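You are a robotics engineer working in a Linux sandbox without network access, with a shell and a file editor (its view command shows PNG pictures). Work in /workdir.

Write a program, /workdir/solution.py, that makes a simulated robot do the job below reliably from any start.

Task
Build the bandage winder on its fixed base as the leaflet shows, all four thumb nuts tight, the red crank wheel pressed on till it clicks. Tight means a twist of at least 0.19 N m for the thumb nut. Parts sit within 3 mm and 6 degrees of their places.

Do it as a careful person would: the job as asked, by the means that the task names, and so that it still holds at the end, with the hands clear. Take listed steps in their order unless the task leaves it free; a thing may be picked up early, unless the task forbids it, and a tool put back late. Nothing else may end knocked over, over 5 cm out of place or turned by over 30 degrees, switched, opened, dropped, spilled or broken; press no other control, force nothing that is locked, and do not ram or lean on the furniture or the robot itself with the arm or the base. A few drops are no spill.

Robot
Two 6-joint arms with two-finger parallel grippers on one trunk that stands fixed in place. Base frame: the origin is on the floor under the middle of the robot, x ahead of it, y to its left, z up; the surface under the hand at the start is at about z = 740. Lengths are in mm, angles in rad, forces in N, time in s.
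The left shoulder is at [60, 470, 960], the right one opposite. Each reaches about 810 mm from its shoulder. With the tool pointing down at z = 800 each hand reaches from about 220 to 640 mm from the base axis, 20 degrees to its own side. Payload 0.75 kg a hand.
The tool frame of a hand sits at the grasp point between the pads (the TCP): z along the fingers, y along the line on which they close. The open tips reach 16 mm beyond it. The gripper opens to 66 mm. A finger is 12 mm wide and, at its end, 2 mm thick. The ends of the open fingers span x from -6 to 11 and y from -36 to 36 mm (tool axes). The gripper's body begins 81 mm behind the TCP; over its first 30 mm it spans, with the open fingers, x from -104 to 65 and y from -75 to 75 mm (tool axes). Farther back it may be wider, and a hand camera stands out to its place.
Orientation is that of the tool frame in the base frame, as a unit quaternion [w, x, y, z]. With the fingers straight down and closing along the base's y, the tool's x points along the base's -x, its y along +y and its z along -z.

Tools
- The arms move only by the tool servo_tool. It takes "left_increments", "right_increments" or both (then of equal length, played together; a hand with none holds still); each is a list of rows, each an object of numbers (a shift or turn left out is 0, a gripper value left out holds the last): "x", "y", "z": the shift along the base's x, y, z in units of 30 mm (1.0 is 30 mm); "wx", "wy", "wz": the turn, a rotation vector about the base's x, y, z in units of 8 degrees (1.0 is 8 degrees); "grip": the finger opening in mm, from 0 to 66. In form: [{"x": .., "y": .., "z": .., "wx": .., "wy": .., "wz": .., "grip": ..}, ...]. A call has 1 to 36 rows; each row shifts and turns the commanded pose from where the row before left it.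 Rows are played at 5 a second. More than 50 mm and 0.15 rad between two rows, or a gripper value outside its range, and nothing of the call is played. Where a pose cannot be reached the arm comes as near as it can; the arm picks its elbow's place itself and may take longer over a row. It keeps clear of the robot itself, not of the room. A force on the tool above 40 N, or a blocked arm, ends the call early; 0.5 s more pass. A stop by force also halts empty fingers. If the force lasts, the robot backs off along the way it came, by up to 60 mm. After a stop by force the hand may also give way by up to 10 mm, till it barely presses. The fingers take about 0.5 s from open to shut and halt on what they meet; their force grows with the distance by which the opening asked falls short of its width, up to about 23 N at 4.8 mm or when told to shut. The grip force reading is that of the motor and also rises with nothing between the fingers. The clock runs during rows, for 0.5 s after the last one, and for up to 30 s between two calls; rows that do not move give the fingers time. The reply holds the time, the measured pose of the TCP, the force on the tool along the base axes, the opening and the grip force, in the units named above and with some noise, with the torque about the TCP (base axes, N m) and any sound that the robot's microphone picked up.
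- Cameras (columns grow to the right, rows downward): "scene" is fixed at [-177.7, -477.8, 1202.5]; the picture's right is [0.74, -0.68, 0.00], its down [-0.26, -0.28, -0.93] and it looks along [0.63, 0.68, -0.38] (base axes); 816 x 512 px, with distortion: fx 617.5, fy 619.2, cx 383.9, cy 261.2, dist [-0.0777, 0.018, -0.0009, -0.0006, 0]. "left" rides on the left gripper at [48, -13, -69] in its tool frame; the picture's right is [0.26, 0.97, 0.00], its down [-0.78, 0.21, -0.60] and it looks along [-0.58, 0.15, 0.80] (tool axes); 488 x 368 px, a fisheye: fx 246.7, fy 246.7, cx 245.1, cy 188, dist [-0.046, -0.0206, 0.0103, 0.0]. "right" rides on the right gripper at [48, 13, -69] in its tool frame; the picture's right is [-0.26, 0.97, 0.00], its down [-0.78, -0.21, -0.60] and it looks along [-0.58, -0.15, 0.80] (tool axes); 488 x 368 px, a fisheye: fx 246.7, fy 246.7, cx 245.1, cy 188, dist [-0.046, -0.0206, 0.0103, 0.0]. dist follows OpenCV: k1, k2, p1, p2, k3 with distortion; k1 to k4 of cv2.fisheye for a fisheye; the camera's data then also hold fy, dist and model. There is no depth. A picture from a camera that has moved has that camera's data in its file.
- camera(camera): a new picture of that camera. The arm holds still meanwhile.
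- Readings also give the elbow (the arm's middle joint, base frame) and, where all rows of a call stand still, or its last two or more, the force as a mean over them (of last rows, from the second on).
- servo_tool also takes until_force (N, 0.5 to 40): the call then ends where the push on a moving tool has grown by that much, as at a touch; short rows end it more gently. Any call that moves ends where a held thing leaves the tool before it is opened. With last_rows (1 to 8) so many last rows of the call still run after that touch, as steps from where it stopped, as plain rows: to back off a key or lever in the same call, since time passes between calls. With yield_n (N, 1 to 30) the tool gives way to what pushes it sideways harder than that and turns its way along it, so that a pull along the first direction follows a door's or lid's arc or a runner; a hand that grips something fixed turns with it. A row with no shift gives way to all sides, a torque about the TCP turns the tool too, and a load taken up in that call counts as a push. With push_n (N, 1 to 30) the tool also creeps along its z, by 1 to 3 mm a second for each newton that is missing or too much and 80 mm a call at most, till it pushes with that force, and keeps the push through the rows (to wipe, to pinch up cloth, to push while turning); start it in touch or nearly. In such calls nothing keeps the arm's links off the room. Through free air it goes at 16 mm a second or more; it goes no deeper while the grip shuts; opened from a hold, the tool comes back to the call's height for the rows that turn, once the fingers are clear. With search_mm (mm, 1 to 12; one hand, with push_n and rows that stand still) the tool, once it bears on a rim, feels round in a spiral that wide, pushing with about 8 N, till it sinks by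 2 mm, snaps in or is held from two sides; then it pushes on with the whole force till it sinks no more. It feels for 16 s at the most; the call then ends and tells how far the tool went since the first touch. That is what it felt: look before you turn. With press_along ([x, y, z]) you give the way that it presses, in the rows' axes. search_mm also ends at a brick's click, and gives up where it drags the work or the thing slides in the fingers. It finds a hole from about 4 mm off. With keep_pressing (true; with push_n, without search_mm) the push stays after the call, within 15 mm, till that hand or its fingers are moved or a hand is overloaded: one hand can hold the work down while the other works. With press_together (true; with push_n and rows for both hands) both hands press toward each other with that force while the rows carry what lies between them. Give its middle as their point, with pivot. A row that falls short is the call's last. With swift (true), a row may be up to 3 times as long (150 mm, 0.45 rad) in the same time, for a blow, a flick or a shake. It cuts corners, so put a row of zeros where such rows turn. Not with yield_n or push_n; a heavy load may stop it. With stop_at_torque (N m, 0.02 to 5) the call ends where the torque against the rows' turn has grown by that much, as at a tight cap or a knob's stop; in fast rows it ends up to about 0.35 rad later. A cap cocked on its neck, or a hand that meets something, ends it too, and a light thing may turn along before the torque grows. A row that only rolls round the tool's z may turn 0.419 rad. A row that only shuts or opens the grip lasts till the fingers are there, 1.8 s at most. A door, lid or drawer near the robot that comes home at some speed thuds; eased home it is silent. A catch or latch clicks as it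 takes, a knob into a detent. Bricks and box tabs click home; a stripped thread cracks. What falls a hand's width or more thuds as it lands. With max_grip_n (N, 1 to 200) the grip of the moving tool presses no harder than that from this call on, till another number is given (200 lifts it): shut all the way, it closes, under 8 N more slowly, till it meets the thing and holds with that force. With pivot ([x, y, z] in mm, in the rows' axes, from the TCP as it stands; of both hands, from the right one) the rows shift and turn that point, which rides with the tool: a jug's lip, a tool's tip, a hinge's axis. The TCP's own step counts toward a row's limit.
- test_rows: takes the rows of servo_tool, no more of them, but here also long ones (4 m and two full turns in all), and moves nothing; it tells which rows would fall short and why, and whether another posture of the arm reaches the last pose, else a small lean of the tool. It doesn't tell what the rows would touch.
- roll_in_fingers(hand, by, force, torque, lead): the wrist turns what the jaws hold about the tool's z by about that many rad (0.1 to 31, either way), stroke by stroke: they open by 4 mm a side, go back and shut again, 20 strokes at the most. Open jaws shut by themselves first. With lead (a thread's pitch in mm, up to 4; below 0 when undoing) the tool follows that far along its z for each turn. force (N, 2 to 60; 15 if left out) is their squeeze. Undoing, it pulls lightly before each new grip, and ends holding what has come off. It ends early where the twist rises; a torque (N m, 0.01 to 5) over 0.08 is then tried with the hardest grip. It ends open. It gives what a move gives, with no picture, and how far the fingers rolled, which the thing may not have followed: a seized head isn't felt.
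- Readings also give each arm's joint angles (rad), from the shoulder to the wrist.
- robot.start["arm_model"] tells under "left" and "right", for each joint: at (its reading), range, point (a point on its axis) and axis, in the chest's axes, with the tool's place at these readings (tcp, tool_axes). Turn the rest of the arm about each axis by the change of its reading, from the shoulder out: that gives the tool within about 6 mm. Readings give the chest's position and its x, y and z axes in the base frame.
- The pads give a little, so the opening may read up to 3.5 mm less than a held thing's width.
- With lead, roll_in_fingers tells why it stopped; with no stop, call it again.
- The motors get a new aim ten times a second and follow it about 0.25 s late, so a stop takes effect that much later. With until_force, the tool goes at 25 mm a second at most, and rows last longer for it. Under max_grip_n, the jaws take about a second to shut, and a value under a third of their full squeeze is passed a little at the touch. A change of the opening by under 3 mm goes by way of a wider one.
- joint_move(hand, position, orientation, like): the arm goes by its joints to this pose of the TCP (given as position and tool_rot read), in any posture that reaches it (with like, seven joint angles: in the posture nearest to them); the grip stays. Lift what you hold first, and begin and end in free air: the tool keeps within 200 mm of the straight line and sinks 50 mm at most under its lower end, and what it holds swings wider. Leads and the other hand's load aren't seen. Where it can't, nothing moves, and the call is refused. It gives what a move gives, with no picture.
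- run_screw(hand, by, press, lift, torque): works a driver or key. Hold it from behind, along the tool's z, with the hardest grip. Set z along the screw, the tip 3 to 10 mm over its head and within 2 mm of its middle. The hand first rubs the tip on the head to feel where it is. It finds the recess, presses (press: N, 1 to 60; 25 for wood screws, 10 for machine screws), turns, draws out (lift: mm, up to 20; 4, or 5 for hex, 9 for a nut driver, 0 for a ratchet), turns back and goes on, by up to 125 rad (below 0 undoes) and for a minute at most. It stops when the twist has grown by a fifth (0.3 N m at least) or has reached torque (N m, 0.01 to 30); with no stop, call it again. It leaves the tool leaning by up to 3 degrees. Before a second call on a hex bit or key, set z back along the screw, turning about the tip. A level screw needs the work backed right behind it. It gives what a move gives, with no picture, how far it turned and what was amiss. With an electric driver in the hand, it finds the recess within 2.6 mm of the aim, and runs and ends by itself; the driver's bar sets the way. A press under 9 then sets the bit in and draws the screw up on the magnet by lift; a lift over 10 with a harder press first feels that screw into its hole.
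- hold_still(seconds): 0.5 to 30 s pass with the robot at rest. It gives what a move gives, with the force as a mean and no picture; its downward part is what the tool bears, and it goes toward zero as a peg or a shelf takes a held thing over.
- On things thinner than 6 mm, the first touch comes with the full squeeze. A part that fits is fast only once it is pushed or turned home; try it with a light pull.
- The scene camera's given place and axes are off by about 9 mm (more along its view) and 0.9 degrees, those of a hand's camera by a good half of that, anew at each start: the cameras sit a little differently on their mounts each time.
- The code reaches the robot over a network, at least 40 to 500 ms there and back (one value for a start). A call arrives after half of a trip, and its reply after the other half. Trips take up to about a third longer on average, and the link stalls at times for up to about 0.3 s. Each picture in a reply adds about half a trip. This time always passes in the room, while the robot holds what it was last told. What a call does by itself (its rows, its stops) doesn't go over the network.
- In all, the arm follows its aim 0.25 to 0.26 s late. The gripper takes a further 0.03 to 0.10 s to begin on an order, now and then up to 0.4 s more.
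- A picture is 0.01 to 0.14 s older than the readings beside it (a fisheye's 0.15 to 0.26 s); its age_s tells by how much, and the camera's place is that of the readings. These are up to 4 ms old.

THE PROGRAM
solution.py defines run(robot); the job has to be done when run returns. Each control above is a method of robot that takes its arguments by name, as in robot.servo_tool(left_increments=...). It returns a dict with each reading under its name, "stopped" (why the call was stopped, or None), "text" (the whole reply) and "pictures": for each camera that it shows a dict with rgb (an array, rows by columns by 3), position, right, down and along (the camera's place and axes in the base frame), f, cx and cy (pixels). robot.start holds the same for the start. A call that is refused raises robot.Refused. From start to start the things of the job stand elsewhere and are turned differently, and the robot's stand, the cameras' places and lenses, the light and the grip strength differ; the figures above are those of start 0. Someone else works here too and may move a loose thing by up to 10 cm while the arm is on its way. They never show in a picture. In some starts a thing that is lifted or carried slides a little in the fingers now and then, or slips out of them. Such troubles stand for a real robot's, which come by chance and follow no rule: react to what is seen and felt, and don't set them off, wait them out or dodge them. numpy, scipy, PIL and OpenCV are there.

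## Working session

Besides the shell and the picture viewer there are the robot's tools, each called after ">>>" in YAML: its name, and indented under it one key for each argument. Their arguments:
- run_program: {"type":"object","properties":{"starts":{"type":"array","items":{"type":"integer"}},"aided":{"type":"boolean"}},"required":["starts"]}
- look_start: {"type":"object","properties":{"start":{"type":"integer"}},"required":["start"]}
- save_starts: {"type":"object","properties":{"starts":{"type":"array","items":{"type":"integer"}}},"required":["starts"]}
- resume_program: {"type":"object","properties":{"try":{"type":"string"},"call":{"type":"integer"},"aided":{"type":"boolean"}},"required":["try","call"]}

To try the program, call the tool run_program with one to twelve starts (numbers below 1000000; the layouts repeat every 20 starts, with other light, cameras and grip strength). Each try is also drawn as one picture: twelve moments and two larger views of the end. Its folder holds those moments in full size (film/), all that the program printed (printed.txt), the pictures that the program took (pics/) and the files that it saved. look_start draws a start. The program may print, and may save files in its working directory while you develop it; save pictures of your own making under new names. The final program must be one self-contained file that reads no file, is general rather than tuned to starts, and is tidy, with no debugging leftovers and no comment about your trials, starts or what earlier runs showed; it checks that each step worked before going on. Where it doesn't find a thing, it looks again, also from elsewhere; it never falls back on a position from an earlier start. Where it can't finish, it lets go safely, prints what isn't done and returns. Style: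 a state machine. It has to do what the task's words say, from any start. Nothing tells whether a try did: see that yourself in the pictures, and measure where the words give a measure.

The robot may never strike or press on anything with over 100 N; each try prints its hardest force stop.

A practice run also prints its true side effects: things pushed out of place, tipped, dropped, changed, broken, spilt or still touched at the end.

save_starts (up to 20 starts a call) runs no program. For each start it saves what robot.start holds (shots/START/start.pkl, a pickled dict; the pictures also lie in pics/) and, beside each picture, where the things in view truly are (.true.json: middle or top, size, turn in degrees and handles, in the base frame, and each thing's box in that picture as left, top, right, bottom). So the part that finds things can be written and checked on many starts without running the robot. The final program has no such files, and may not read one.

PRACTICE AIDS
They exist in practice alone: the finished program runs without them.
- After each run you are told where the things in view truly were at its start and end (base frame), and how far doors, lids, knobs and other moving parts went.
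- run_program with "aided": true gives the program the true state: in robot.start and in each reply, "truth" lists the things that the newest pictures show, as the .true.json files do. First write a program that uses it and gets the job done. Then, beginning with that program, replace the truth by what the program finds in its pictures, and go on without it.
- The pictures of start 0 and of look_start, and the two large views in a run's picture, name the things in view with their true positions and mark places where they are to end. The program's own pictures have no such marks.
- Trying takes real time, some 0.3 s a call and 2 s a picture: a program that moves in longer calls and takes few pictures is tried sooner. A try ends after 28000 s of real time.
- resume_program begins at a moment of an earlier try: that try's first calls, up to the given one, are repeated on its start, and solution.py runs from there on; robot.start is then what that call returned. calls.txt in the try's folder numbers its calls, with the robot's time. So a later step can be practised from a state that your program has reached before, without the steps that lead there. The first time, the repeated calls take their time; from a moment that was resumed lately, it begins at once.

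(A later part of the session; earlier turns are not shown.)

View /workdir/tmp/a.png

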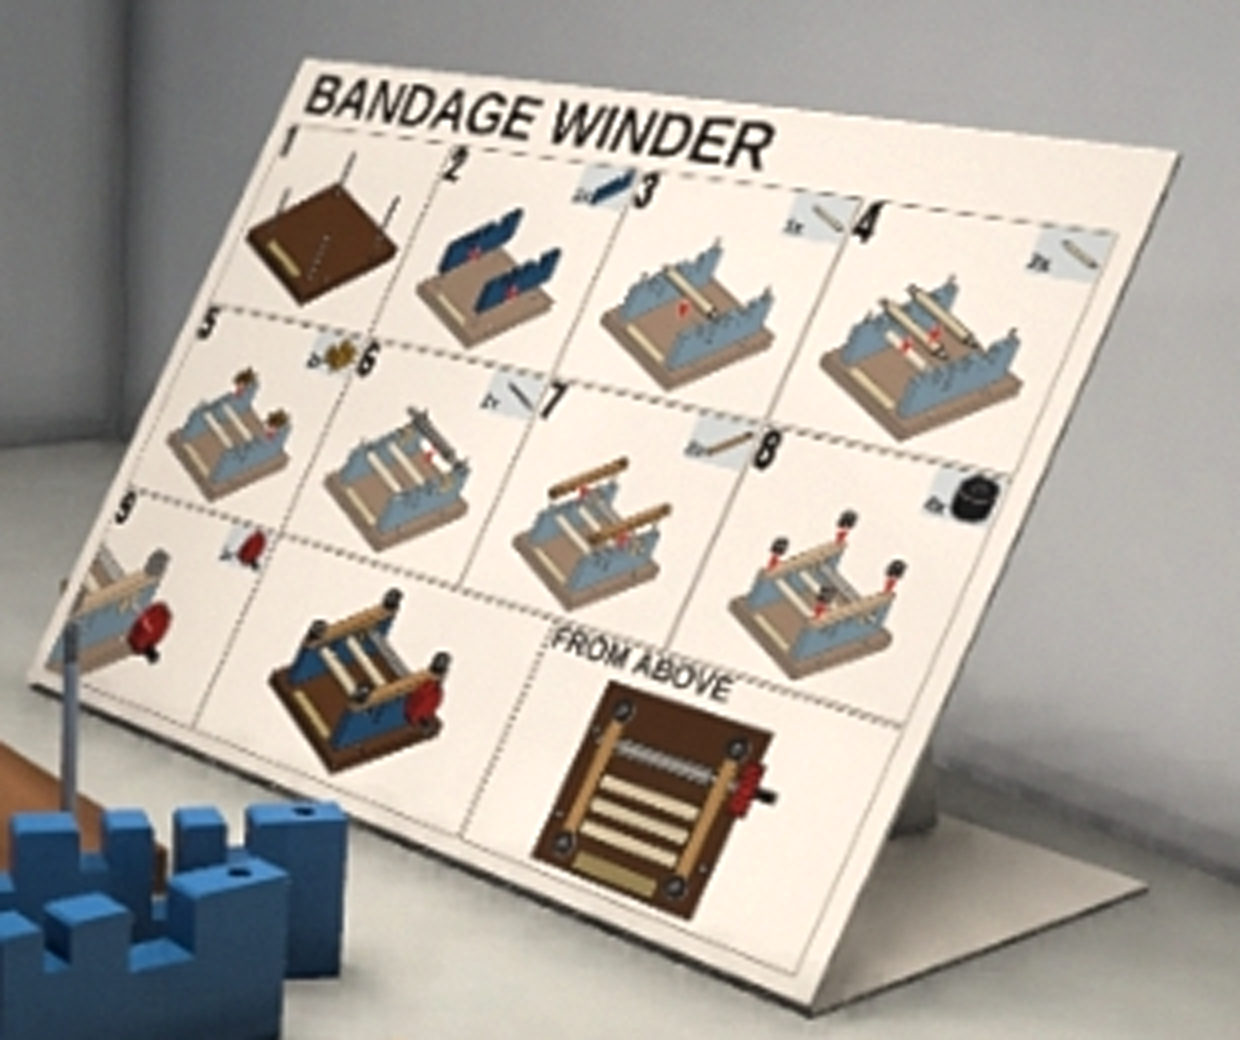

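```bash
cd /workdir; mkdir -p dev; cat > dev/lib0.py <<'E'
import numpy as np, time, pickle, os
from scipy.spatial.transform import Rotation as Rot
DOWN=np.diag([-1.,1,-1])
def Rq(q): return Rot.from_quat([q[1],q[2],q[3],q[0]]).as_matrix()
def rz(d): return Rot.from_euler('z',d,degrees=True).as_matrix()
def ry(d): return Rot.from_euler('y',d,degrees=True).as_matrix()
def rx(d): return Rot.from_euler('x',d,degrees=True).as_matrix()
class B:
    def __init__(s,robot):
        s.r=robot; s.last=robot.start; s.log=[]
    def pose(s,h): return np.array(s.last[h+'_position'],float),Rq(s.last[h+'_tool_rot'])
    def rows(s,dp,rv,step=30,grip=None,n=None):
        n=n or max(1,int(np.ceil(max(np.linalg.norm(dp)/step,np.linalg.norm(rv)/0.13))))
        a=np.array(dp)/n/30; w=np.degrees(rv)/n/8
        r=dict(x=float(a[0]),y=float(a[1]),z=float(a[2]),wx=float(w[0]),wy=float(w[1]),wz=float(w[2]))
        if grip is not None: r['grip']=grip
        return [dict(r) for _ in range(n)]
    def call(s,name,**k):
        t=time.time()
        o=getattr(s.r,name)(**k)
        if 'left_position' in o or 'right_position' in o: s.last={**s.last,**o}
        s.log.append((name,k,o)); o['wall']=time.time()-t
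        return o
    def go(s,h,p,R=None,step=30,grip=None,**k):
        p0,R0=s.pose(h)
        rv=np.zeros(3) if R is None else Rot.from_matrix(R@R0.T).as_rotvec()
        o=s.call('servo_tool',**{h+'_increments':s.rows(np.array(p)-p0,rv,step,grip)},**k)
        p1,R1=s.pose(h)
        print('go',h,np.round(p,1),'err',np.round(p1-p,1),None if R is None else np.round(np.degrees(Rot.from_matrix(R1@R.T).as_rotvec()),1),'F',o.get(h+'_wrist_force'),'t',o['time'],o['stopped'],list(o.get('pictures',{})),round(o['wall'],1))
        return o
    def save(s): pickle.dump((s.r.start,s.log),open('log.pkl','wb'))
E
cat > dev/e1.py <<'E'
def run(robot):
    b=B(robot)
    print(os.getcwd(),os.listdir('.'),os.path.exists('/workdir'))
    print([a for a in dir(robot) if not a.startswith('_')])
    o=b.go('right',[350,-250,1000],DOWN); print(o['text']); print(o.keys())
    o=b.go('left',[450,150,1000],DOWN)
    o=b.call('camera',camera='left'); print(o['text']); print(o.keys(),o['wall'])
    for p,t in (([560,150,950],-20),([620,150,900],-30),([620,80,900],-30),([620,10,900],-30),([640,150,960],-30),([640,80,960],-30),([640,10,960],-30)):
        b.go('left',p,ry(t)@DOWN)
        b.call('camera',camera='left')
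    b.save()
E
cat dev/lib0.py dev/e1.py > solution.py
```

```text
(no output)
```

>>> run_program:
  starts: [1]
  aided: true

```text
start 1: the program ran to its end; ended at 13 s after 17 calls; force stops 0; side effects: none; picture: runs/003_start1/film.png
truly, at the start (base frame, mm): winder cheek middle [523.0, -33.0, 768.0], turned 71.0 degrees; brass bearing middle [379.0, 291.0, 750.0], turned -46.0 degrees; clamp bar middle [491.0, -152.0, 746.0], turned -85.0 degrees; winder cheek middle [472.0, -98.0, 768.0], turned -86.0 degrees; brass bearing middle [733.0, 336.0, 750.0], turned -84.0 degrees; clamp bar middle [590.0, -260.0, 746.0], turned 57.0 degrees; guide roller middle [480.0, 333.0, 760.0], turned 11.0 degrees; guide roller middle [519.0, 341.0, 760.0], turned 11.0 degrees; guide roller middle [559.0, 348.0, 760.0], turned 11.0 degrees; winder spindle middle [600.0, 346.0, 761.0], turned 11.0 degrees; thumb nut middle [446.0, -293.0, 748.0], turned -47.0 degrees; thumb nut middle [474.0, -242.0, 748.0], turned 99.0 degrees; thumb nut middle [337.0, -153.0, 748.0], turned -103.0 degrees; thumb nut middle [322.0, 239.0, 748.0], turned 65.0 degrees; crank wheel middle [334.0, 491.0, 762.0], turned 118.0 degrees; solution cup middle [380.0, -385.0, 758.0], turned -90.0 degrees
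truly, at the end (base frame, mm): winder cheek middle [523.0, -33.0, 768.0], turned 71.0 degrees; brass bearing middle [379.0, 291.0, 750.0], turned -46.0 degrees; clamp bar middle [491.0, -152.0, 746.0], turned -85.0 degrees; winder cheek middle [472.0, -98.0, 768.0], turned -86.0 degrees; brass bearing middle [733.0, 336.0, 750.0], turned -84.0 degrees; clamp bar middle [590.0, -260.0, 746.0], turned 57.0 degrees; guide roller middle [480.0, 333.0, 760.0], turned 11.0 degrees; guide roller middle [519.0, 341.0, 760.0], turned 11.0 degrees; guide roller middle [559.0, 348.0, 760.0], turned 11.0 degrees; winder spindle middle [600.0, 346.0, 761.0], turned 11.0 degrees; thumb nut middle [446.0, -293.0, 748.0], turned -47.0 degrees; thumb nut middle [474.0, -242.0, 748.0], turned 99.0 degrees; thumb nut middle [337.0, -153.0, 748.0], turned -103.0 degrees; thumb nut middle [322.0, 239.0, 748.0], turned 65.0 degrees; crank wheel middle [334.0, 491.0, 762.0], turned 118.0 degrees; bandage winder leaflet middle [777.0, 62.0, 873.0], turned -81.0 degrees
/workdir/runs/003_start1 ['.link', 'solution.py', 'printed.txt', 'pics'] True
['Refused', 'start']
go right [ 350 -250 1000] err [ 1.6  4.3 -1.5] [-0.3  0.6 -0.2] F [6.9, 5.3, 1.9] t 1.8 None [] 1.3
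time: 1.8
left_position: [285.5, 210.3, 1122.2]
left_tool_rot: [-0.002, 0.0, 1.0, 0.004]
left_wrist_force: [0.3, 0.5, 0.7]
left_ft_torque: [0.04, 0.03, 0.0]
left_gripper_width: 66.2
left_grip_force: 0.1
left_joint angles: [0.855, -0.026, 0.0, 1.393, 0.0, 1.784, 0.855]
left_elbow: [93.9, 431.4, 1262.9]
right_position: [351.6, -245.7, 998.5]
right_tool_rot: [-0.005, 0.002, 1.0, -0.003]
right_wrist_force: [6.9, 5.3, 1.9]
right_ft_torque: [-0.09, 0.1, -0.03]
right_gripper_width: 66.0
right_grip_force: 0.2
right_joint angles: [0.654, 0.056, 0.0, 1.71, 0.002, 1.389, 0.656]
right_elbow: [116.7, -422.0, 1256.2]
right joints allow a turn about the tool's z of: [2.269, -3.665]
chest position: [-0.0, 0.1, 959.8]
chest axes: [[1.0, 0.0, 0.0], [0.0, 1.0, 0.0], [0.0, 0.0, 1.0]]
dict_keys(['stopped', 'text', 'time', 'left_position', 'left_tool_rot', 'left_wrist_force', 'left_ft_torque', 'left_gripper_width', 'left_grip_force', 'left_joint angles', 'left_elbow', 'right_position', 'right_tool_rot', 'right_wrist_force', 'right_ft_torque', 'right_gripper_width', 'right_grip_force', 'right_joint angles', 'right_elbow', "right joints allow a turn about the tool's z of", 'chest position', 'chest axes', 'truth', 'pictures', 'wall'])
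go left [ 450  150 1000] err [-4.6  3.7 -1. ] [ 0.3  0.3 -0.1] F [-7.1, 6.1, -2.5] t 4.0 None [] 1.5
taken
dict_keys(['stopped', 'text', 'taken', 'truth', 'pictures', 'wall']) 1.583221435546875
go left [560 150 950] err [-1.2 -1.3 -2. ] [-0.3  0.7 -0.5] F [-8.2, 6.5, -0.8] t 5.7 None [] 1.3
go left [620 150 900] err [ 0.2  1.  -1.3] [-0.2 -0.1 -0.2] F [-9.6, 6.6, 0.0] t 7.0 None [] 1.0
go left [620  80 900] err [ 5.4 16.4  3.1] [-0.4 -1.1  0.1] F [-4.0, 4.4, 0.4] t 8.4 None [] 0.9
go left [620  10 900] err [ 3.7 85.  -2.1] [-0.  -0.7  0.1] F [-6.4, 5.5, -0.2] t 9.3 None [] 0.6
go left [640 150 960] err [ -1.3  -2.3 -20.2] [1.  1.6 0.2] F [-3.0, 2.5, -3.0] t 10.7 None [] 0.9
go left [640  80 960] err [-0.6 64.7  3.9] [-0.2 -0.1  0.4] F [-4.3, 3.0, 0.9] t 11.6 None [] 0.7
go left [640  10 960] err [ -1.8 132.6   1.3] [-0.1  0.3  0.1] F [-1.3, 0.2, 1.0] t 12.6 None [] 0.7
```

```bash
cd /workdir/runs/003_start1; ls . pics; cat calls.txt; python3 -c "
import pickle
s,log=pickle.load(open('log.pkl','rb'))
for n,k,o in log:
    if n=='servo_tool': print([l for l in o['text'].split('\n') if not l.startswith(('right','chest','left_g','left_ft','left_el'))])
print(log[2][2]['truth'])
"
```

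```text
.:
calls.txt
film
film.png
log.pkl
pics
printed.txt
solution.py

pics:
000_left.json
000_left.png
000_right.json
000_right.png
000_scene.json
000_scene.png
003_left.json
003_left.png
006_left.json
006_left.png
008_left.json
008_left.png
010_left.json
010_left.png
012_left.json
012_left.png
014_left.json
014_left.png
017_left.json
017_left.png
019_left.json
019_left.png
1 1.8 s servo_tool
2 4.0 s servo_tool
3 4.1 s camera
4 5.7 s servo_tool
5 5.8 s camera
6 7.0 s servo_tool
7 7.1 s camera
8 8.4 s servo_tool
9 8.4 s camera
10 9.3 s servo_tool
11 9.4 s camera
12 10.7 s servo_tool
13 10.8 s camera
14 11.6 s servo_tool
15 11.7 s camera
16 12.6 s servo_tool
17 12.6 s camera
['time: 1.8', 'left_position: [285.5, 210.3, 1122.2]', 'left_tool_rot: [-0.002, 0.0, 1.0, 0.004]', 'left_wrist_force: [0.3, 0.5, 0.7]', 'left_joint angles: [0.855, -0.026, 0.0, 1.393, 0.0, 1.784, 0.855]']
['time: 4.0', 'left_position: [445.4, 153.7, 999.0]', 'left_tool_rot: [-0.003, 0.001, 1.0, 0.003]', 'left_wrist_force: [-7.1, 6.1, -2.5]', 'left_joint angles: [0.688, 0.518, 0.0, 1.028, 0.0, 1.604, 0.684]', "left joints allow a turn about the tool's z of: [3.665, -2.269]"]
['time: 5.7', 'left_position: [558.8, 148.7, 948.0]', 'left_tool_rot: [0.168, 0.004, 0.986, -0.003]', 'left_wrist_force: [-8.2, 6.5, -0.8]', 'left_joint angles: [0.637, 0.7, 0.0, 0.918, -0.202, 1.251, 0.665]', "left joints allow a turn about the tool's z of: [3.665, -2.269]"]
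['time: 7.0', 'left_position: [620.2, 151.0, 898.7]', 'left_tool_rot: [0.26, 0.001, 0.966, -0.002]', 'left_wrist_force: [-9.6, 6.6, 0.0]', 'left_joint angles: [0.606, 0.84, 0.0, 0.881, -0.342, 1.004, 0.728]', "left joints allow a turn about the tool's z of: [3.665, -2.269]"]
['time: 8.4', 'left_position: [625.4, 96.4, 903.1]', 'left_tool_rot: [0.268, -0.002, 0.963, -0.003]', 'left_wrist_force: [-4.0, 4.4, 0.4]', 'left_joint angles: [0.679, 1.124, 0.0, 0.319, -0.342, 1.274, 0.712]', 'left hand out of reach, approached as far as the arm can: row 3 (row 3: the arm is stretched; short by 17.0 mm and 0.0 rad)', "left joints allow a turn about the tool's z of: [3.665, -2.269]"]
['time: 9.3', 'left_position: [623.7, 95.0, 897.9]', 'left_tool_rot: [0.265, -0.001, 0.964, 0.0]', 'left_wrist_force: [-6.4, 5.5, -0.2]', 'left_joint angles: [0.682, 1.143, 0.0, 0.297, -0.342, 1.288, 0.71]', 'left hand out of reach, approached as far as the arm can: row 1 (row 1: the arm is stretched; short by 27.0 mm and 0.0 rad)', "left joints allow a turn about the tool's z of: [3.665, -2.269]"]
['time: 10.7', 'left_position: [638.7, 147.7, 939.8]', 'left_tool_rot: [0.245, 0.001, 0.97, 0.009]', 'left_wrist_force: [-3.0, 2.5, -3.0]', 'left_joint angles: [0.593, 1.033, 0.0, 0.36, -0.29, 1.347, 0.597]', "left joints allow a turn about the tool's z of: [3.665, -2.443]"]
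['time: 11.6', 'left_position: [639.4, 144.7, 963.9]', 'left_tool_rot: [0.26, -0.004, 0.966, -0.001]', 'left_wrist_force: [-4.3, 3.0, 0.9]', 'left_joint angles: [0.597, 1.052, 0.0, 0.25, -0.29, 1.4, 0.588]', 'left hand out of reach, approached as far as the arm can: row 1 (row 1: the arm is stretched; short by 19.0 mm and 0.0 rad)', "left joints allow a turn about the tool's z of: [3.665, -2.443]"]
['time: 12.6', 'left_position: [638.2, 142.6, 961.3]', 'left_tool_rot: [0.256, -0.001, 0.967, -0.001]', 'left_wrist_force: [-1.3, 0.2, 1.0]', 'left_joint angles: [0.599, 1.068, 0.0, 0.223, -0.284, 1.415, 0.583]', 'left hand out of reach, approached as far as the arm can: row 1 (row 1: the arm is stretched; short by 25.0 mm and 0.0 rad)', "left joints allow a turn about the tool's z of: [3.665, -2.443]"]
[{'name': 'winder cheek', 'centre': [523.0, -33.0, 768.0], 'size': [16.0, 166.0, 56.0], 'yaw': 71.0, 'tilt': 0, 'foot_top_z': [740.0, 796.0]}, {'name': 'brass bearing', 'centre': [379.0, 291.0, 750.0], 'size': [23.0, 32.0, 20.0], 'yaw': -46.0, 'tilt': 0, 'foot_top_z': [740.0, 759.0]}, {'name': 'clamp bar', 'centre': [491.0, -152.0, 746.0], 'size': [16.0, 166.0, 12.0], 'yaw': -85.0, 'tilt': 0, 'foot_top_z': [740.0, 752.0]}, {'name': 'winder cheek', 'centre': [472.0, -98.0, 768.0], 'size': [16.0, 166.0, 56.0], 'yaw': -86.0, 'tilt': 0, 'foot_top_z': [740.0, 796.0]}, {'name': 'brass bearing', 'centre': [733.0, 336.0, 750.0], 'size': [23.0, 32.0, 20.0], 'yaw': -84.0, 'tilt': 0, 'foot_top_z': [740.0, 759.0]}, {'name': 'clamp bar', 'centre': [590.0, -260.0, 746.0], 'size': [16.0, 166.0, 12.0], 'yaw': 57.0, 'tilt': 0, 'foot_top_z': [740.0, 752.0]}, {'name': 'guide roller', 'centre': [480.0, 333.0, 760.0], 'size': [14.0, 14.0, 154.0], 'yaw': 11.0, 'tilt': 90, 'foot_top_z': [752.0, 768.0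]}, {'name': 'guide roller', 'centre': [519.0, 341.0, 760.0], 'size': [14.0, 14.0, 154.0], 'yaw': 11.0, 'tilt': 90, 'foot_top_z': [752.0, 768.0]}, {'name': 'guide roller', 'centre': [559.0, 348.0, 760.0], 'size': [14.0, 14.0, 154.0], 'yaw': 11.0, 'tilt': 90, 'foot_top_z': [752.0, 768.0]}, {'name': 'winder spindle', 'centre': [600.0, 346.0, 761.0], 'size': [18.0, 18.0, 188.0], 'yaw': 11.0, 'tilt': 90, 'foot_top_z': [751.0, 771.0]}, {'name': 'thumb nut', 'centre': [446.0, -293.0, 748.0], 'size': [25.0, 25.0, 16.0], 'yaw': -47.0, 'tilt': 0, 'foot_top_z': [740.0, 756.0]}, {'name': 'thumb nut', 'centre': [474.0, -242.0, 748.0], 'size': [25.0, 25.0, 16.0], 'yaw': 99.0, 'tilt': 0, 'foot_top_z': [740.0, 756.0]}, {'name': 'thumb nut', 'centre': [337.0, -153.0, 748.0], 'size': [25.0, 25.0, 16.0], 'yaw': -103.0, 'tilt': 0, 'foot_top_z': [740.0, 756.0]}, {'name': 'thumb nut', 'centre': [322.0, 239.0, 748.0], 'size': [25.0, 25.0, 16.0], 'yaw': 65.0, 'tilt': 0, 'foot_top_z': [740.0, 756.0]}, {'name': 'crank wheel', 'centre': [334.0, 491.0, 762.0], 'size': [52.0, 52.0, 44.0], 'yaw': 118.0, 'tilt': 0, 'foot_top_z': [740.0, 784.0]}, {'name': 'solution cup', 'centre': [380.0, -385.0, 758.0], 'size': [47.0, 47.0, 37.0], 'yaw': -90.0, 'tilt': 0, 'foot_top_z': [740.0, 777.0]}]
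```

View /workdir/runs/003_start1/film.png

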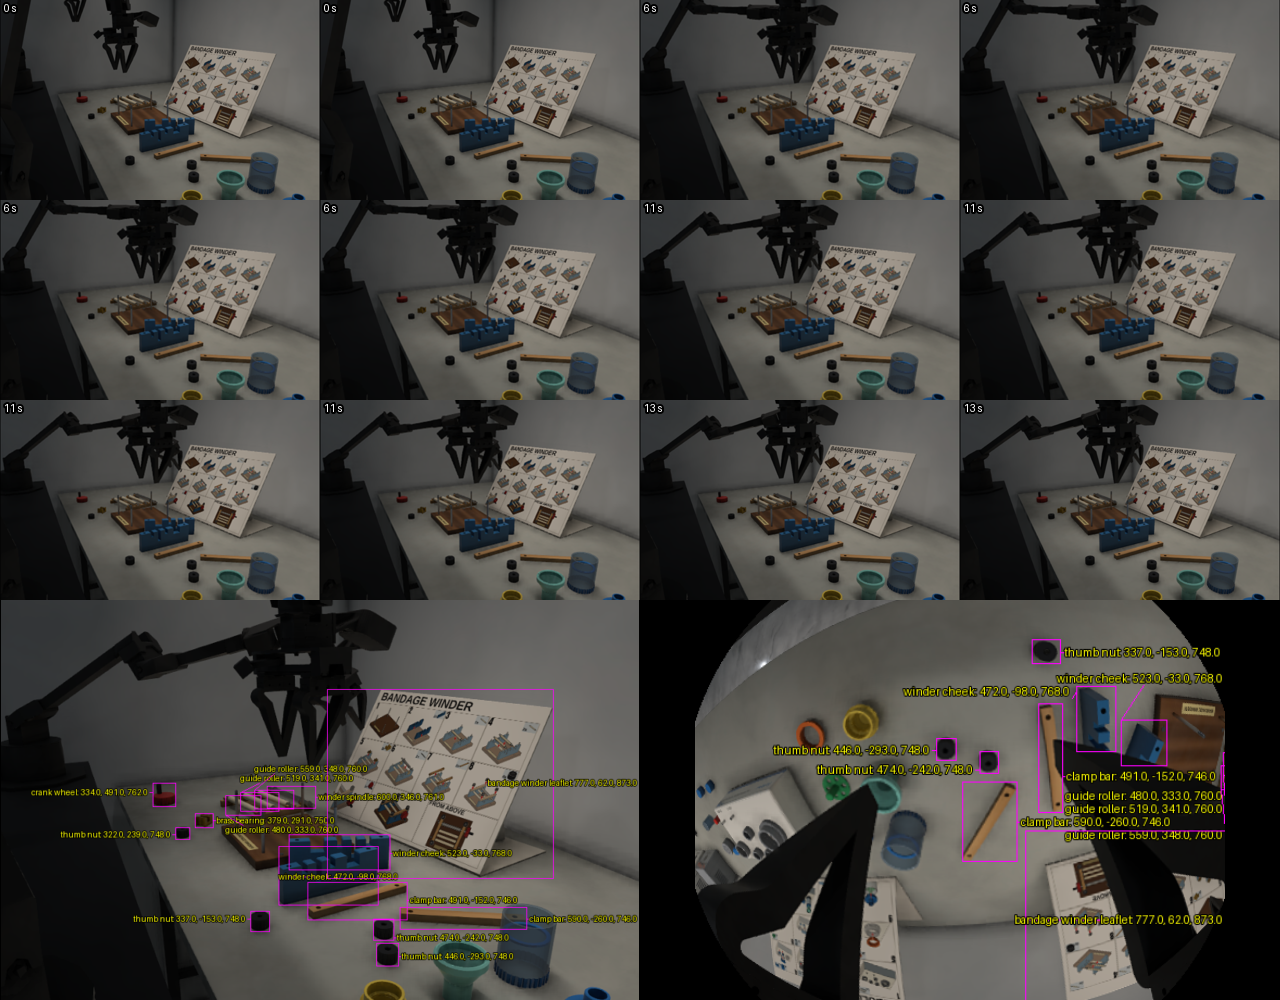

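```bash
cd /workdir; cat > tmp/c2.py <<'E'
import json, numpy as np, cv2
def rect(fn,f=420,W=800,H=700,pitch=0):
    p=json.load(open(fn.replace('.png','.json'))); im=cv2.imread(fn)
    K=np.array([[p['f'],0,p['cx']],[0,p['fy'],p['cy']],[0,0,1]])
    Rc=np.array([p['right'],p['down'],p['along']]).T
    a=np.array([np.cos(.16)*np.cos(.45),np.sin(.16)*np.cos(.45),-np.sin(.45)]); r=np.array([np.sin(.16),-np.cos(.16),0]); d=np.cross(a,r)
    Rv=np.array([r,d,a]).T
    m=cv2.fisheye.initUndistortRectifyMap(K,np.array(p['dist']),Rv.T@Rc,np.array([[f,0,W/2],[0,f,H/2],[0,0,1]]),(W,H),cv2.CV_32FC1)
    return cv2.remap(im,*m,cv2.INTER_CUBIC)
cv2.imwrite('tmp/a.png',np.hstack([rect(f'runs/003_start1/pics/{i:03d}_left.png',f=560,W=900,H=800) for i in (10,17)]))
E
python3 tmp/c2.py
```

```text
(no output)
```

View /workdir/tmp/a.png

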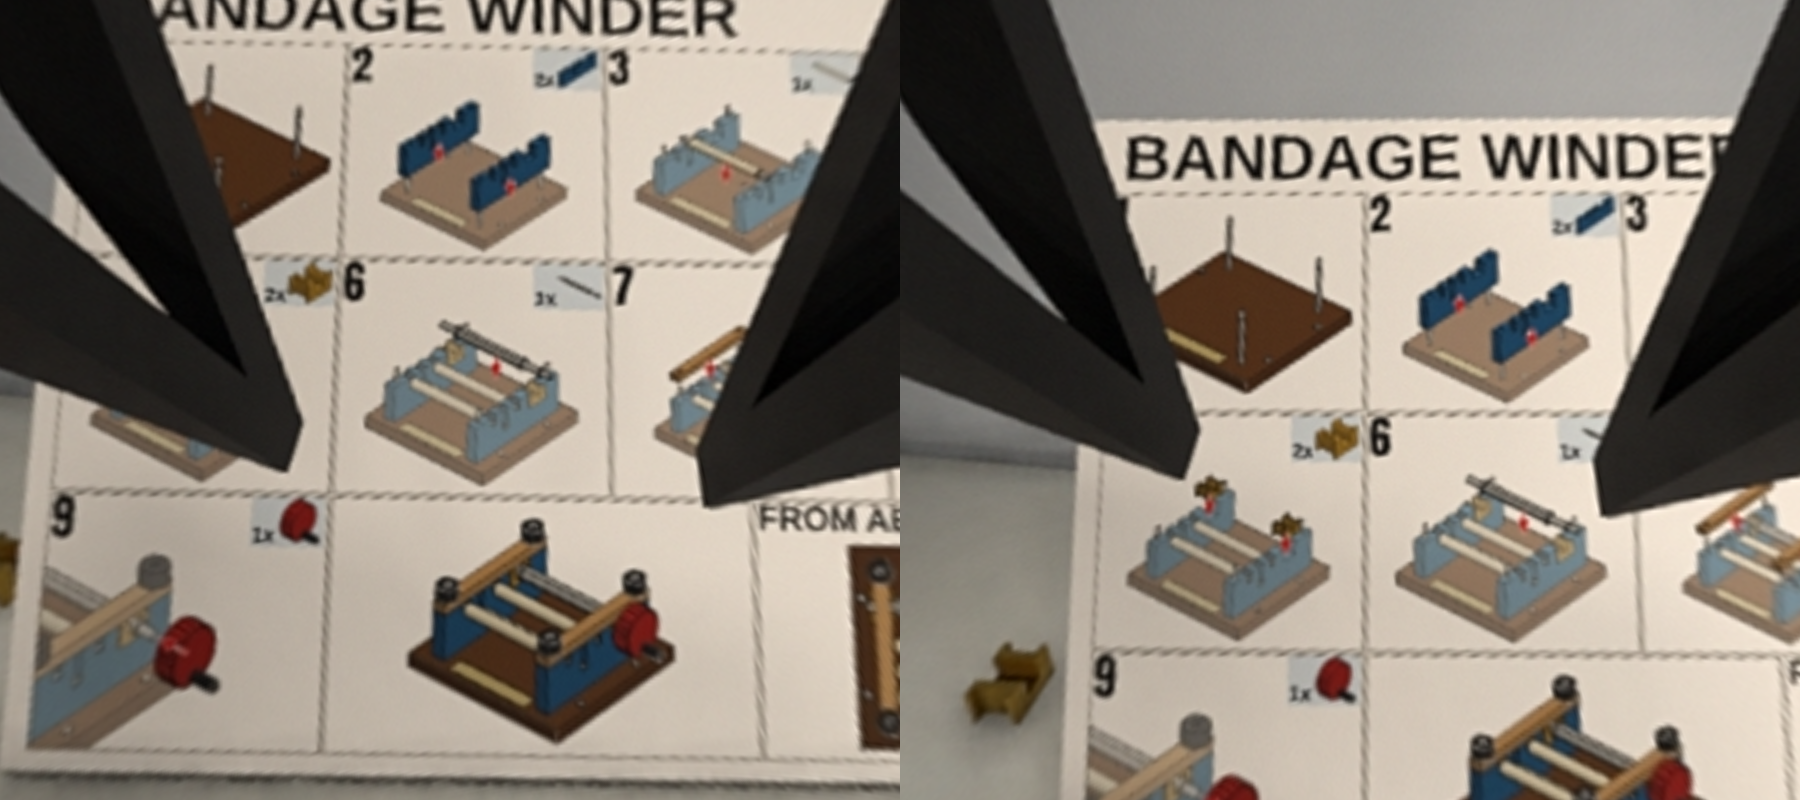

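```bash
cd /workdir; cat > dev/cam.py <<'E'
import numpy as np, cv2, json, pickle
from scipy.spatial.transform import Rotation as Rot
def KD(p): return np.array([[p['f'],0,p['cx']],[0,p['fy'],p['cy']],[0,0,1.]]),np.array(p['dist'],float)
def camR(p):
    R=np.array([p['right'],p['down'],p['along']],float).T
    u,_,v=np.linalg.svd(R); return u@v
def projc(p,X):
    X=np.atleast_2d(X)
    if p['model']=='fisheye':
        r=np.hypot(X[:,0],X[:,1])+1e-9; th=np.arctan2(r,X[:,2]); k=p['dist']
        td=th*(1+k[0]*th**2+k[1]*th**4+k[2]*th**6+k[3]*th**8)
        return np.c_[p['cx']+p['f']*td*X[:,0]/r,p['cy']+p['fy']*td*X[:,1]/r]
    K,D=KD(p); return cv2.projectPoints(X.astype(float),np.zeros(3),np.zeros(3),K,D)[0].reshape(-1,2)
def proj(p,X,R=None,t=None):
    R=camR(p) if R is None else R; t=np.array(p['position']) if t is None else t
    return projc(p,(np.atleast_2d(X)-t)@R)
def rays(p,uv):
    uv=np.atleast_2d(uv).astype(float)
    x=(uv[:,0]-p['cx'])/p['f']; y=(uv[:,1]-p['cy'])/p['fy']; td=np.hypot(x,y)+1e-12; k=p['dist']; th=td.copy()
    for _ in range(8): th=td/(1+k[0]*th**2+k[1]*th**4+k[2]*th**6+k[3]*th**8)
    return np.c_[np.sin(th)*x/td,np.sin(th)*y/td,np.cos(th)]
def onz(p,uv,z,R=None,t=None):
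    R=camR(p) if R is None else R; t=np.array(p['position']) if t is None else t
    r=rays(p,uv)@R.T; return t+r*((z-t[2])/r[:,2])[:,None]
def load(fn):
    p=json.load(open(fn.replace('.png','.json'))); p['rgb']=cv2.imread(fn)[:,:,::-1].copy(); return p
E
cat > tmp/c3.py <<'E'
import sys; sys.path.insert(0,'dev')
from cam import *
from scipy.optimize import least_squares
for i in range(20):
    d=pickle.load(open(f'shots/{i}/start.pkl','rb')); s=f'{i:2d}'
    for c in ('left','right'):
        p=d['pictures'][c]
        T=[t for t in json.load(open(f'shots/{i}/pics/000_{c}.true.json'))['things'] if t['name'] in('thumb nut','brass bearing','guide roller','clamp bar')]
        X=np.array([t['centre'] for t in T]); uv=np.array([[(t['box'][0]+t['box'][2])/2-.5,(t['box'][1]+t['box'][3])/2-.5] for t in T])
        R0=camR(p); t0=p['position']
        f=lambda x:np.r_[(proj(p,X,Rot.from_rotvec(x[:3]).as_matrix()@R0,t0+x[3:])-uv).ravel(),x[3:]/10]
        r=least_squares(f,np.zeros(6),loss='cauchy',f_scale=1.5); x=r.x
        s+=f' {c} {np.round(np.degrees(x[:3]),1)} {np.round(x[3:])} n{len(T)} {np.median(abs(r.fun)):.1f}'
        if c=='left':
            h=cv2.cvtColor(p['rgb'],cv2.COLOR_RGB2HSV); m=((h[...,0]>3)&(h[...,0]<17)&(h[...,1]>90)&(h[...,2]>35)).astype(np.uint8)
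            m=cv2.morphologyEx(m,cv2.MORPH_OPEN,np.ones((5,5)));n,l,st,_=cv2.connectedComponentsWithStats(m); k=1+np.argmax(st[1:,4])
            v,u=np.nonzero(l==k); P=onz(p,np.c_[u,v],755,Rot.from_rotvec(x[:3]).as_matrix()@R0,t0+x[3:])
            rr=cv2.minAreaRect(P[:,:2].astype(np.float32)); b=f' base {np.round(rr[0])} {np.round(rr[1])} {rr[2]:.0f}'
    print(s,b)
E
python3 tmp/c3.py
```

```text
Traceback (most recent call last):
  File "/workdir/tmp/c3.py", line 9, in <module>
    X=np.array([t['centre'] for t in T]); uv=np.array([[(t['box'][0]+t['box'][2])/2-.5,(t['box'][1]+t['box'][3])/2-.5] for t in T])
                                                         ~^^^^^^^
KeyError: 'box'
```

```bash
cd /workdir; sed -i "s/if t\['name'\] in(/if 'box' in t and t['name'] in(/" tmp/c3.py; python3 tmp/c3.py
```

```text
 0 left [-1.1 -1.8  0.1] [-1.  2. -2.] n11 0.3 right [ 1.8  4.5 -1.1] [ 28. -20.   7.] n9 1.0  base [440. 171.] [190. 200.] 0
 1 left [-0.1 -2.1  0.9] [ 1.  3. -5.] n11 0.3 right [-0.3 -4.6  3.5] [-14.  -3. -12.] n10 0.5  base [489. 120.] [192. 198.] 0
 2 left [-2.1  2.   0.7] [ 6.  4. -6.] n10 0.4 right [2.9 0.6 1.6] [-11.  -8.   5.] n9 0.5  base [491. 122.] [190. 200.] 0
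 3 left [ 0.6  1.9 -3.9] [-8.  8. 15.] n11 0.2 right [ 1.3 -0.6 -3.3] [-4. -6.  7.] n10 0.6  base [440.  72.] [202. 192.] 90
 4 left [ 2.7 -1.5  0.9] [-1. -7.  4.] n11 0.4 right [ 2.  -2.5 -4.7] [-7.  4.  4.] n10 0.4  base [492.  72.] [202. 195.] 90
 5 left [-1.4  3.2 -0.5] [9. 3. 5.] n10 0.5 right [3.1 0.7 4.5] [-3. -6.  2.] n10 0.4  base [489. 120.] [189. 196.] 0
 6 left [ 0.5 -2.1  2.8] [-5.  1. -1.] n10 0.3 right [0.1 1.4 1.4] [-3. -2.  0.] n9 0.3  base [490. 121.] [189. 198.] 1
 7 left [1.7 3.5 1.4] [5. 6. 4.] n10 0.5 right [-2.  -2.   2.9] [-9. -9. -6.] n8 0.4  base [489. 121.] [188. 196.] 0
 8 left [0.9 0.6 0.1] [0. 8. 3.] n11 0.3 right [-3.5 -4.9  1.8] [-6. -8. -4.] n9 0.6  base [541. 120.] [ 96. 189.] 90
 9 left [-0.7  2.   2.4] [-2.  3. 16.] n11 0.7 right [-0.9  0.3  0.6] [ 1. -5.  5.] n10 0.5  base [493.  99.] [195. 148.] 0
10 left [ 4.9 -6.2 -1.6] [  1.  -2. -10.] n11 0.4 right [ 2.6 -0.3 -3.5] [-2. -5.  7.] n9 0.6  base [440.  71.] [191. 199.] 1
11 left [ 1.4 -1.8 -1.6] [-0.  5. -5.] n10 0.3 right [ 1.8  1.8 -0.6] [ -9. -22.  -3.] n11 0.4  base [490. 120.] [203. 191.] 90
12 left [-4.   3.4  4. ] [-8.  5. 13.] n11 0.5 right [2.1 0.8 0.1] [-10. -14.   5.] n8 0.7  base [539. 135.] [ 70. 190.] 89
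13 left [-0.6  1.1  4.2] [-6.  6. 10.] n10 0.2 right [ 4.1  1.9 -1.6] [-12.  -1.  15.] n7 0.2  base [491. 121.] [199. 193.] 90
14 left [-2.4 -0.3  1. ] [-6.  0.  7.] n10 0.5 right [-0.6 -1.9 -2.2] [-0. -5. -8.] n9 0.5  base [489. 121.] [200. 190.] 90
15 left [ 1.6 -1.1 -2.5] [-6.  4.  3.] n10 0.4 right [0.6 2.1 5. ] [-6.  1. -2.] n8 0.5  base [486. 122.] [181. 199.] 0
16 left [-4.4 -0.1  1.2] [-9. -1.  5.] n11 0.5 right [ 1.6 -1.6 -0.2] [ -6. -14.   1.] n10 0.6  base [441.  71.] [192. 201.] 0
17 left [-3.1 -1.2 10.7] [-9.  3.  6.] n11 0.6 right [ 2.2  1.  -3.7] [-11. -10.  -1.] n9 0.5  base [492. 121.] [196. 203.] 0
18 left [-0.6 -3.1 -0.3] [ 1.  2. -1.] n10 0.3 right [-2.   1.2 -0.2] [ 8. -4. -4.] n10 0.4  base [440.  70.] [190. 202.] 1
19 left [ 0.3  0.1 -3.4] [5. 3. 3.] n11 0.5 right [ 0.7 -0.9  2.1] [-10.  -3.   3.] n10 0.6  base [440.  72.] [191. 201.] 0
```

```bash
cd /workdir; cat > dev/e2.py <<'E'
def run(robot):
    b=B(robot)
    def shot(h,p,R,**k):
        b.go(h,p,R,**k); b.call('camera',camera=h)
    b.go('right',[330,-250,950],DOWN)
    # small motions
    b.go('left',[420,200,950],DOWN)
    for d in [(0,0,0)]*2+[(1,0,0)]*6+[(-1,0,0)]*8+[(0,1,0)]*6+[(0,-1,0)]*8+[(0,0,1)]*6+[(0,0,-1)]*8:
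        o=b.call('servo_tool',left_increments=b.rows(np.array(d,float),np.zeros(3)))
        print(d,o['left_position'],o['left_wrist_force'],o['left_tool_rot'],o['time'])
    # base
    for p,yaw in (([470,170,950],0),([470,170,880],0),([420,170,880],-40),([440,170,880],-90),([440,130,880],-90),([440,170,880],40),([400,235,875],0),([400,105,875],0),([545,235,875],0)):
        shot('left',p,rz(yaw)@DOWN)
    # spindle, rollers
    b.go('left',[470,376,900],DOWN)
    for p,yaw in (([470,376,860],0),([470,376,805],0),([470,300,805],0),([470,450,805],0),([420,380,820],0),([468,290,810],60),([468,460,810],-70)):
        shot('left',p,rz(yaw)@DOWN)
    # bearing
    b.go('left',[460,528,860],DOWN)
    for p,yaw in (([460,528,790],0),([460,528,790],-45),([460,528,790],-90),([490,528,790],0)):
        shot('left',p,rz(yaw)@DOWN)
    shot('left',[460,528,790],ry(-30)@DOWN)
    b.go('left',[460,528,860],DOWN)
    b.go('left',[300,433,860],DOWN)
    for p,yaw in (([290,433,820],0),([320,433,820],0),([290,433,820],-60)):
        shot('left',p,rz(yaw)@DOWN)
    b.go('left',[300,433,950],DOWN)
    for g in (66,50,40,30,25,20,16,10,0):
        b.call('servo_tool',left_increments=[{'grip':g}]); b.call('camera',camera='left'); print(g,b.last['left_gripper_width'])
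    # cheek, bar, nut
    for p,yaw in (([405,-42,880],0),([405,-80,840],60),([380,-60,840],100),([330,-60,840],0),([430,-147,800],0),([377,-239,790],0),([410,-239,790],0),([458,-147,800],60)):
        b.go('right',[*p[:2],880],rz(yaw)@DOWN)
        shot('right',p,rz(yaw)@DOWN)
        b.go('right',[*p[:2],880],rz(yaw)@DOWN)
    shot('right',[405,-90,830],rz(100)@ry(-25)@DOWN)
    b.save()
E
cat dev/lib0.py dev/e2.py > solution.py
```

```text
(no output)
```

>>> run_program:
  starts: [0]
  aided: true

```text
start 0: the program ran to its end; ended at 149 s after 151 calls; force stops 0; side effects: none; picture: runs/004_start0/film.png
truly, at the start (base frame, mm): winder cheek middle [579.0, 133.0, 768.0], turned 4.0 degrees; brass bearing middle [460.0, 528.0, 750.0], turned 5.0 degrees; clamp bar middle [458.0, -147.0, 746.0], turned -112.0 degrees; winder cheek middle [405.0, -42.0, 768.0], turned -77.0 degrees; brass bearing middle [625.0, 318.0, 750.0], turned 18.0 degrees; clamp bar middle [358.0, 37.0, 746.0], turned 95.0 degrees; guide roller middle [347.0, 379.0, 760.0], turned 3.0 degrees; guide roller middle [387.0, 382.0, 760.0], turned 3.0 degrees; guide roller middle [427.0, 384.0, 760.0], turned 3.0 degrees; winder spindle middle [468.0, 376.0, 761.0], turned 3.0 degrees; thumb nut middle [527.0, -19.0, 748.0], turned -173.0 degrees; thumb nut middle [497.0, 29.0, 748.0], turned -110.0 degrees; thumb nut middle [377.0, -239.0, 748.0], turned -173.0 degrees; thumb nut middle [496.0, -222.0, 748.0], turned -153.0 degrees; crank wheel middle [278.0, 433.0, 762.0], turned -98.0 degrees; round face mask middle [425.0, -335.0, 767.0], turned 90.0 degrees
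truly, at the end (base frame, mm): winder cheek middle [579.0, 133.0, 768.0], turned 4.0 degrees; brass bearing middle [460.0, 528.0, 750.0], turned 5.0 degrees; clamp bar middle [458.0, -147.0, 746.0], turned -112.0 degrees; winder cheek middle [405.0, -42.0, 768.0], turned -77.0 degrees; brass bearing middle [625.0, 318.0, 750.0], turned 18.0 degrees; clamp bar middle [358.0, 37.0, 746.0], turned 95.0 degrees; guide roller middle [347.0, 379.0, 760.0], turned 3.0 degrees; guide roller middle [387.0, 382.0, 760.0], turned 3.0 degrees; guide roller middle [427.0, 384.0, 760.0], turned 3.0 degrees; winder spindle middle [468.0, 376.0, 761.0], turned 3.0 degrees; thumb nut middle [527.0, -19.0, 748.0], turned -173.0 degrees; thumb nut middle [497.0, 29.0, 748.0], turned -110.0 degrees; thumb nut middle [377.0, -239.0, 748.0], turned -173.0 degrees; thumb nut middle [496.0, -222.0, 748.0], turned -153.0 degrees; crank wheel middle [278.0, 433.0, 762.0], turned -98.0 degrees; notched rest middle [408.0, 383.0, 751.0], turned -87.0 degrees
-0.5 -0.1] F [-7.3, -9.3, -1.3] t 112.9 None [] 1.5
go right [405 -42 880] err [1.8 0.6 0.1] [-0.1  0.  -0.1] F [-7.9, -9.7, -1.4] t 113.8 None [] 1.3
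go right [405 -42 880] err [ 1.4  1.1 -0.4] [-0.3  0.1  0.1] F [2.7, 3.6, 2.3] t 114.8 None [] 0.8
go right [405 -80 880] err [ -4.1   0.8 -16.6] [-1.1  2.3 -0.1] F [7.5, 9.3, -1.5] t 117.2 None [] 1.8
go right [405 -80 840] err [-0.3 -0.4  2.9] [0.3 0.  0.3] F [6.3, 6.9, -0.2] t 118.2 None [] 0.8
go right [405 -80 880] err [-2.  -3.3 -7. ] [-0.4  0.5  0.2] F [-0.5, -0.2, -3.6] t 119.4 None [] 0.8
go right [380 -60 880] err [4.3 1.9 8.1] [ 1.   1.1 -0.8] F [-3.0, -4.0, -3.6] t 121.2 None [] 1.9
go right [380 -60 840] err [ 1.6  2.8 18.2] [ 1.9 -0.8  0.4] F [1.2, 1.3, 2.6] t 122.3 None [] 0.8
go right [380 -60 880] err [ -2.2  -3.4 -11.1] [-0.8  0.7  0.4] F [-4.3, -6.2, -1.3] t 123.3 None [] 0.8
go right [330 -60 880] err [ 1.5  1.3 -9.2] [-3.6  0.7  0.3] F [5.2, 9.1, -2.1] t 126.7 None [] 2.1
go right [330 -60 840] err [-3.2 -0.2  1.5] [-0.2 -0.5 -0.2] F [4.7, 8.3, -2.4] t 127.8 None [] 1.5
go right [330 -60 880] err [-1.7  0.6 -6. ] [-0.2  0.5 -0.2] F [-0.8, -1.0, -3.2] t 128.9 None [] 0.9
go right [ 430 -147  880] err [0.7 2.9 9.2] [1.  0.  0.1] F [-3.4, -2.6, -2.2] t 130.6 None [] 1.2
go right [ 430 -147  800] err [ 4.   2.3 14.4] [ 1.6 -1.1 -0.2] F [1.3, 1.5, 2.1] t 131.8 None [] 0.7
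go right [ 430 -147  880] err [ -2.8  -6.  -21.2] [-1.8  1.8 -0.1] F [-0.2, -0.9, -4.2] t 133.2 None [] 1.0
go right [ 377 -239  880] err [ 4.2  3.4 11.3] [ 0.7 -0.3  0.1] F [5.6, 5.3, -1.4] t 134.6 None [] 1.1
go right [ 377 -239  790] err [ 0.5  0.5 14.5] [ 1.3 -1.8  0. ] F [1.4, 0.5, 1.7] t 136.0 None [] 1.8
go right [ 377 -239  880] err [ -5.6  -4.7 -20.7] [-1.6  1.9  0.1] F [0.2, -0.2, -4.6] t 137.5 None [] 0.8
go right [ 410 -239  880] err [ 1.9  2.7 13.2] [ 1.  -1.1  0.3] F [-6.8, -4.5, -0.6] t 138.5 None [] 0.8
go right [ 410 -239  790] err [3.8 4.  8.6] [ 0.6 -0.6 -0.2] F [1.6, 1.7, 2.8] t 139.9 None [] 1.0
go right [ 410 -239  880] err [ -5.7  -4.  -21.3] [-1.5  2.1 -0.1] F [0.2, -0.5, -4.1] t 141.3 None [] 1.1
go right [ 458 -147  880] err [ 2.8 -2.3 11.8] [ 2.1  0.9 -0.5] F [-7.5, -6.4, -0.3] t 143.9 None [] 2.0
go right [ 458 -147  800] err [-1.9  2.7  6. ] [ 0.7 -0.5  0.5] F [2.6, 1.0, 2.3] t 145.6 None [] 1.8
go right [ 458 -147  880] err [ -3.8  -1.6 -25.4] [-2.1  2.3  0.2] F [-0.1, 0.3, -3.2] t 147.0 None [] 1.1
go right [405 -90 830] err [4.2 0.8 9.8] [ 1.5  0.9 -0.7] F [4.8, 3.9, -2.0] t 149.0 None [] 1.3
```

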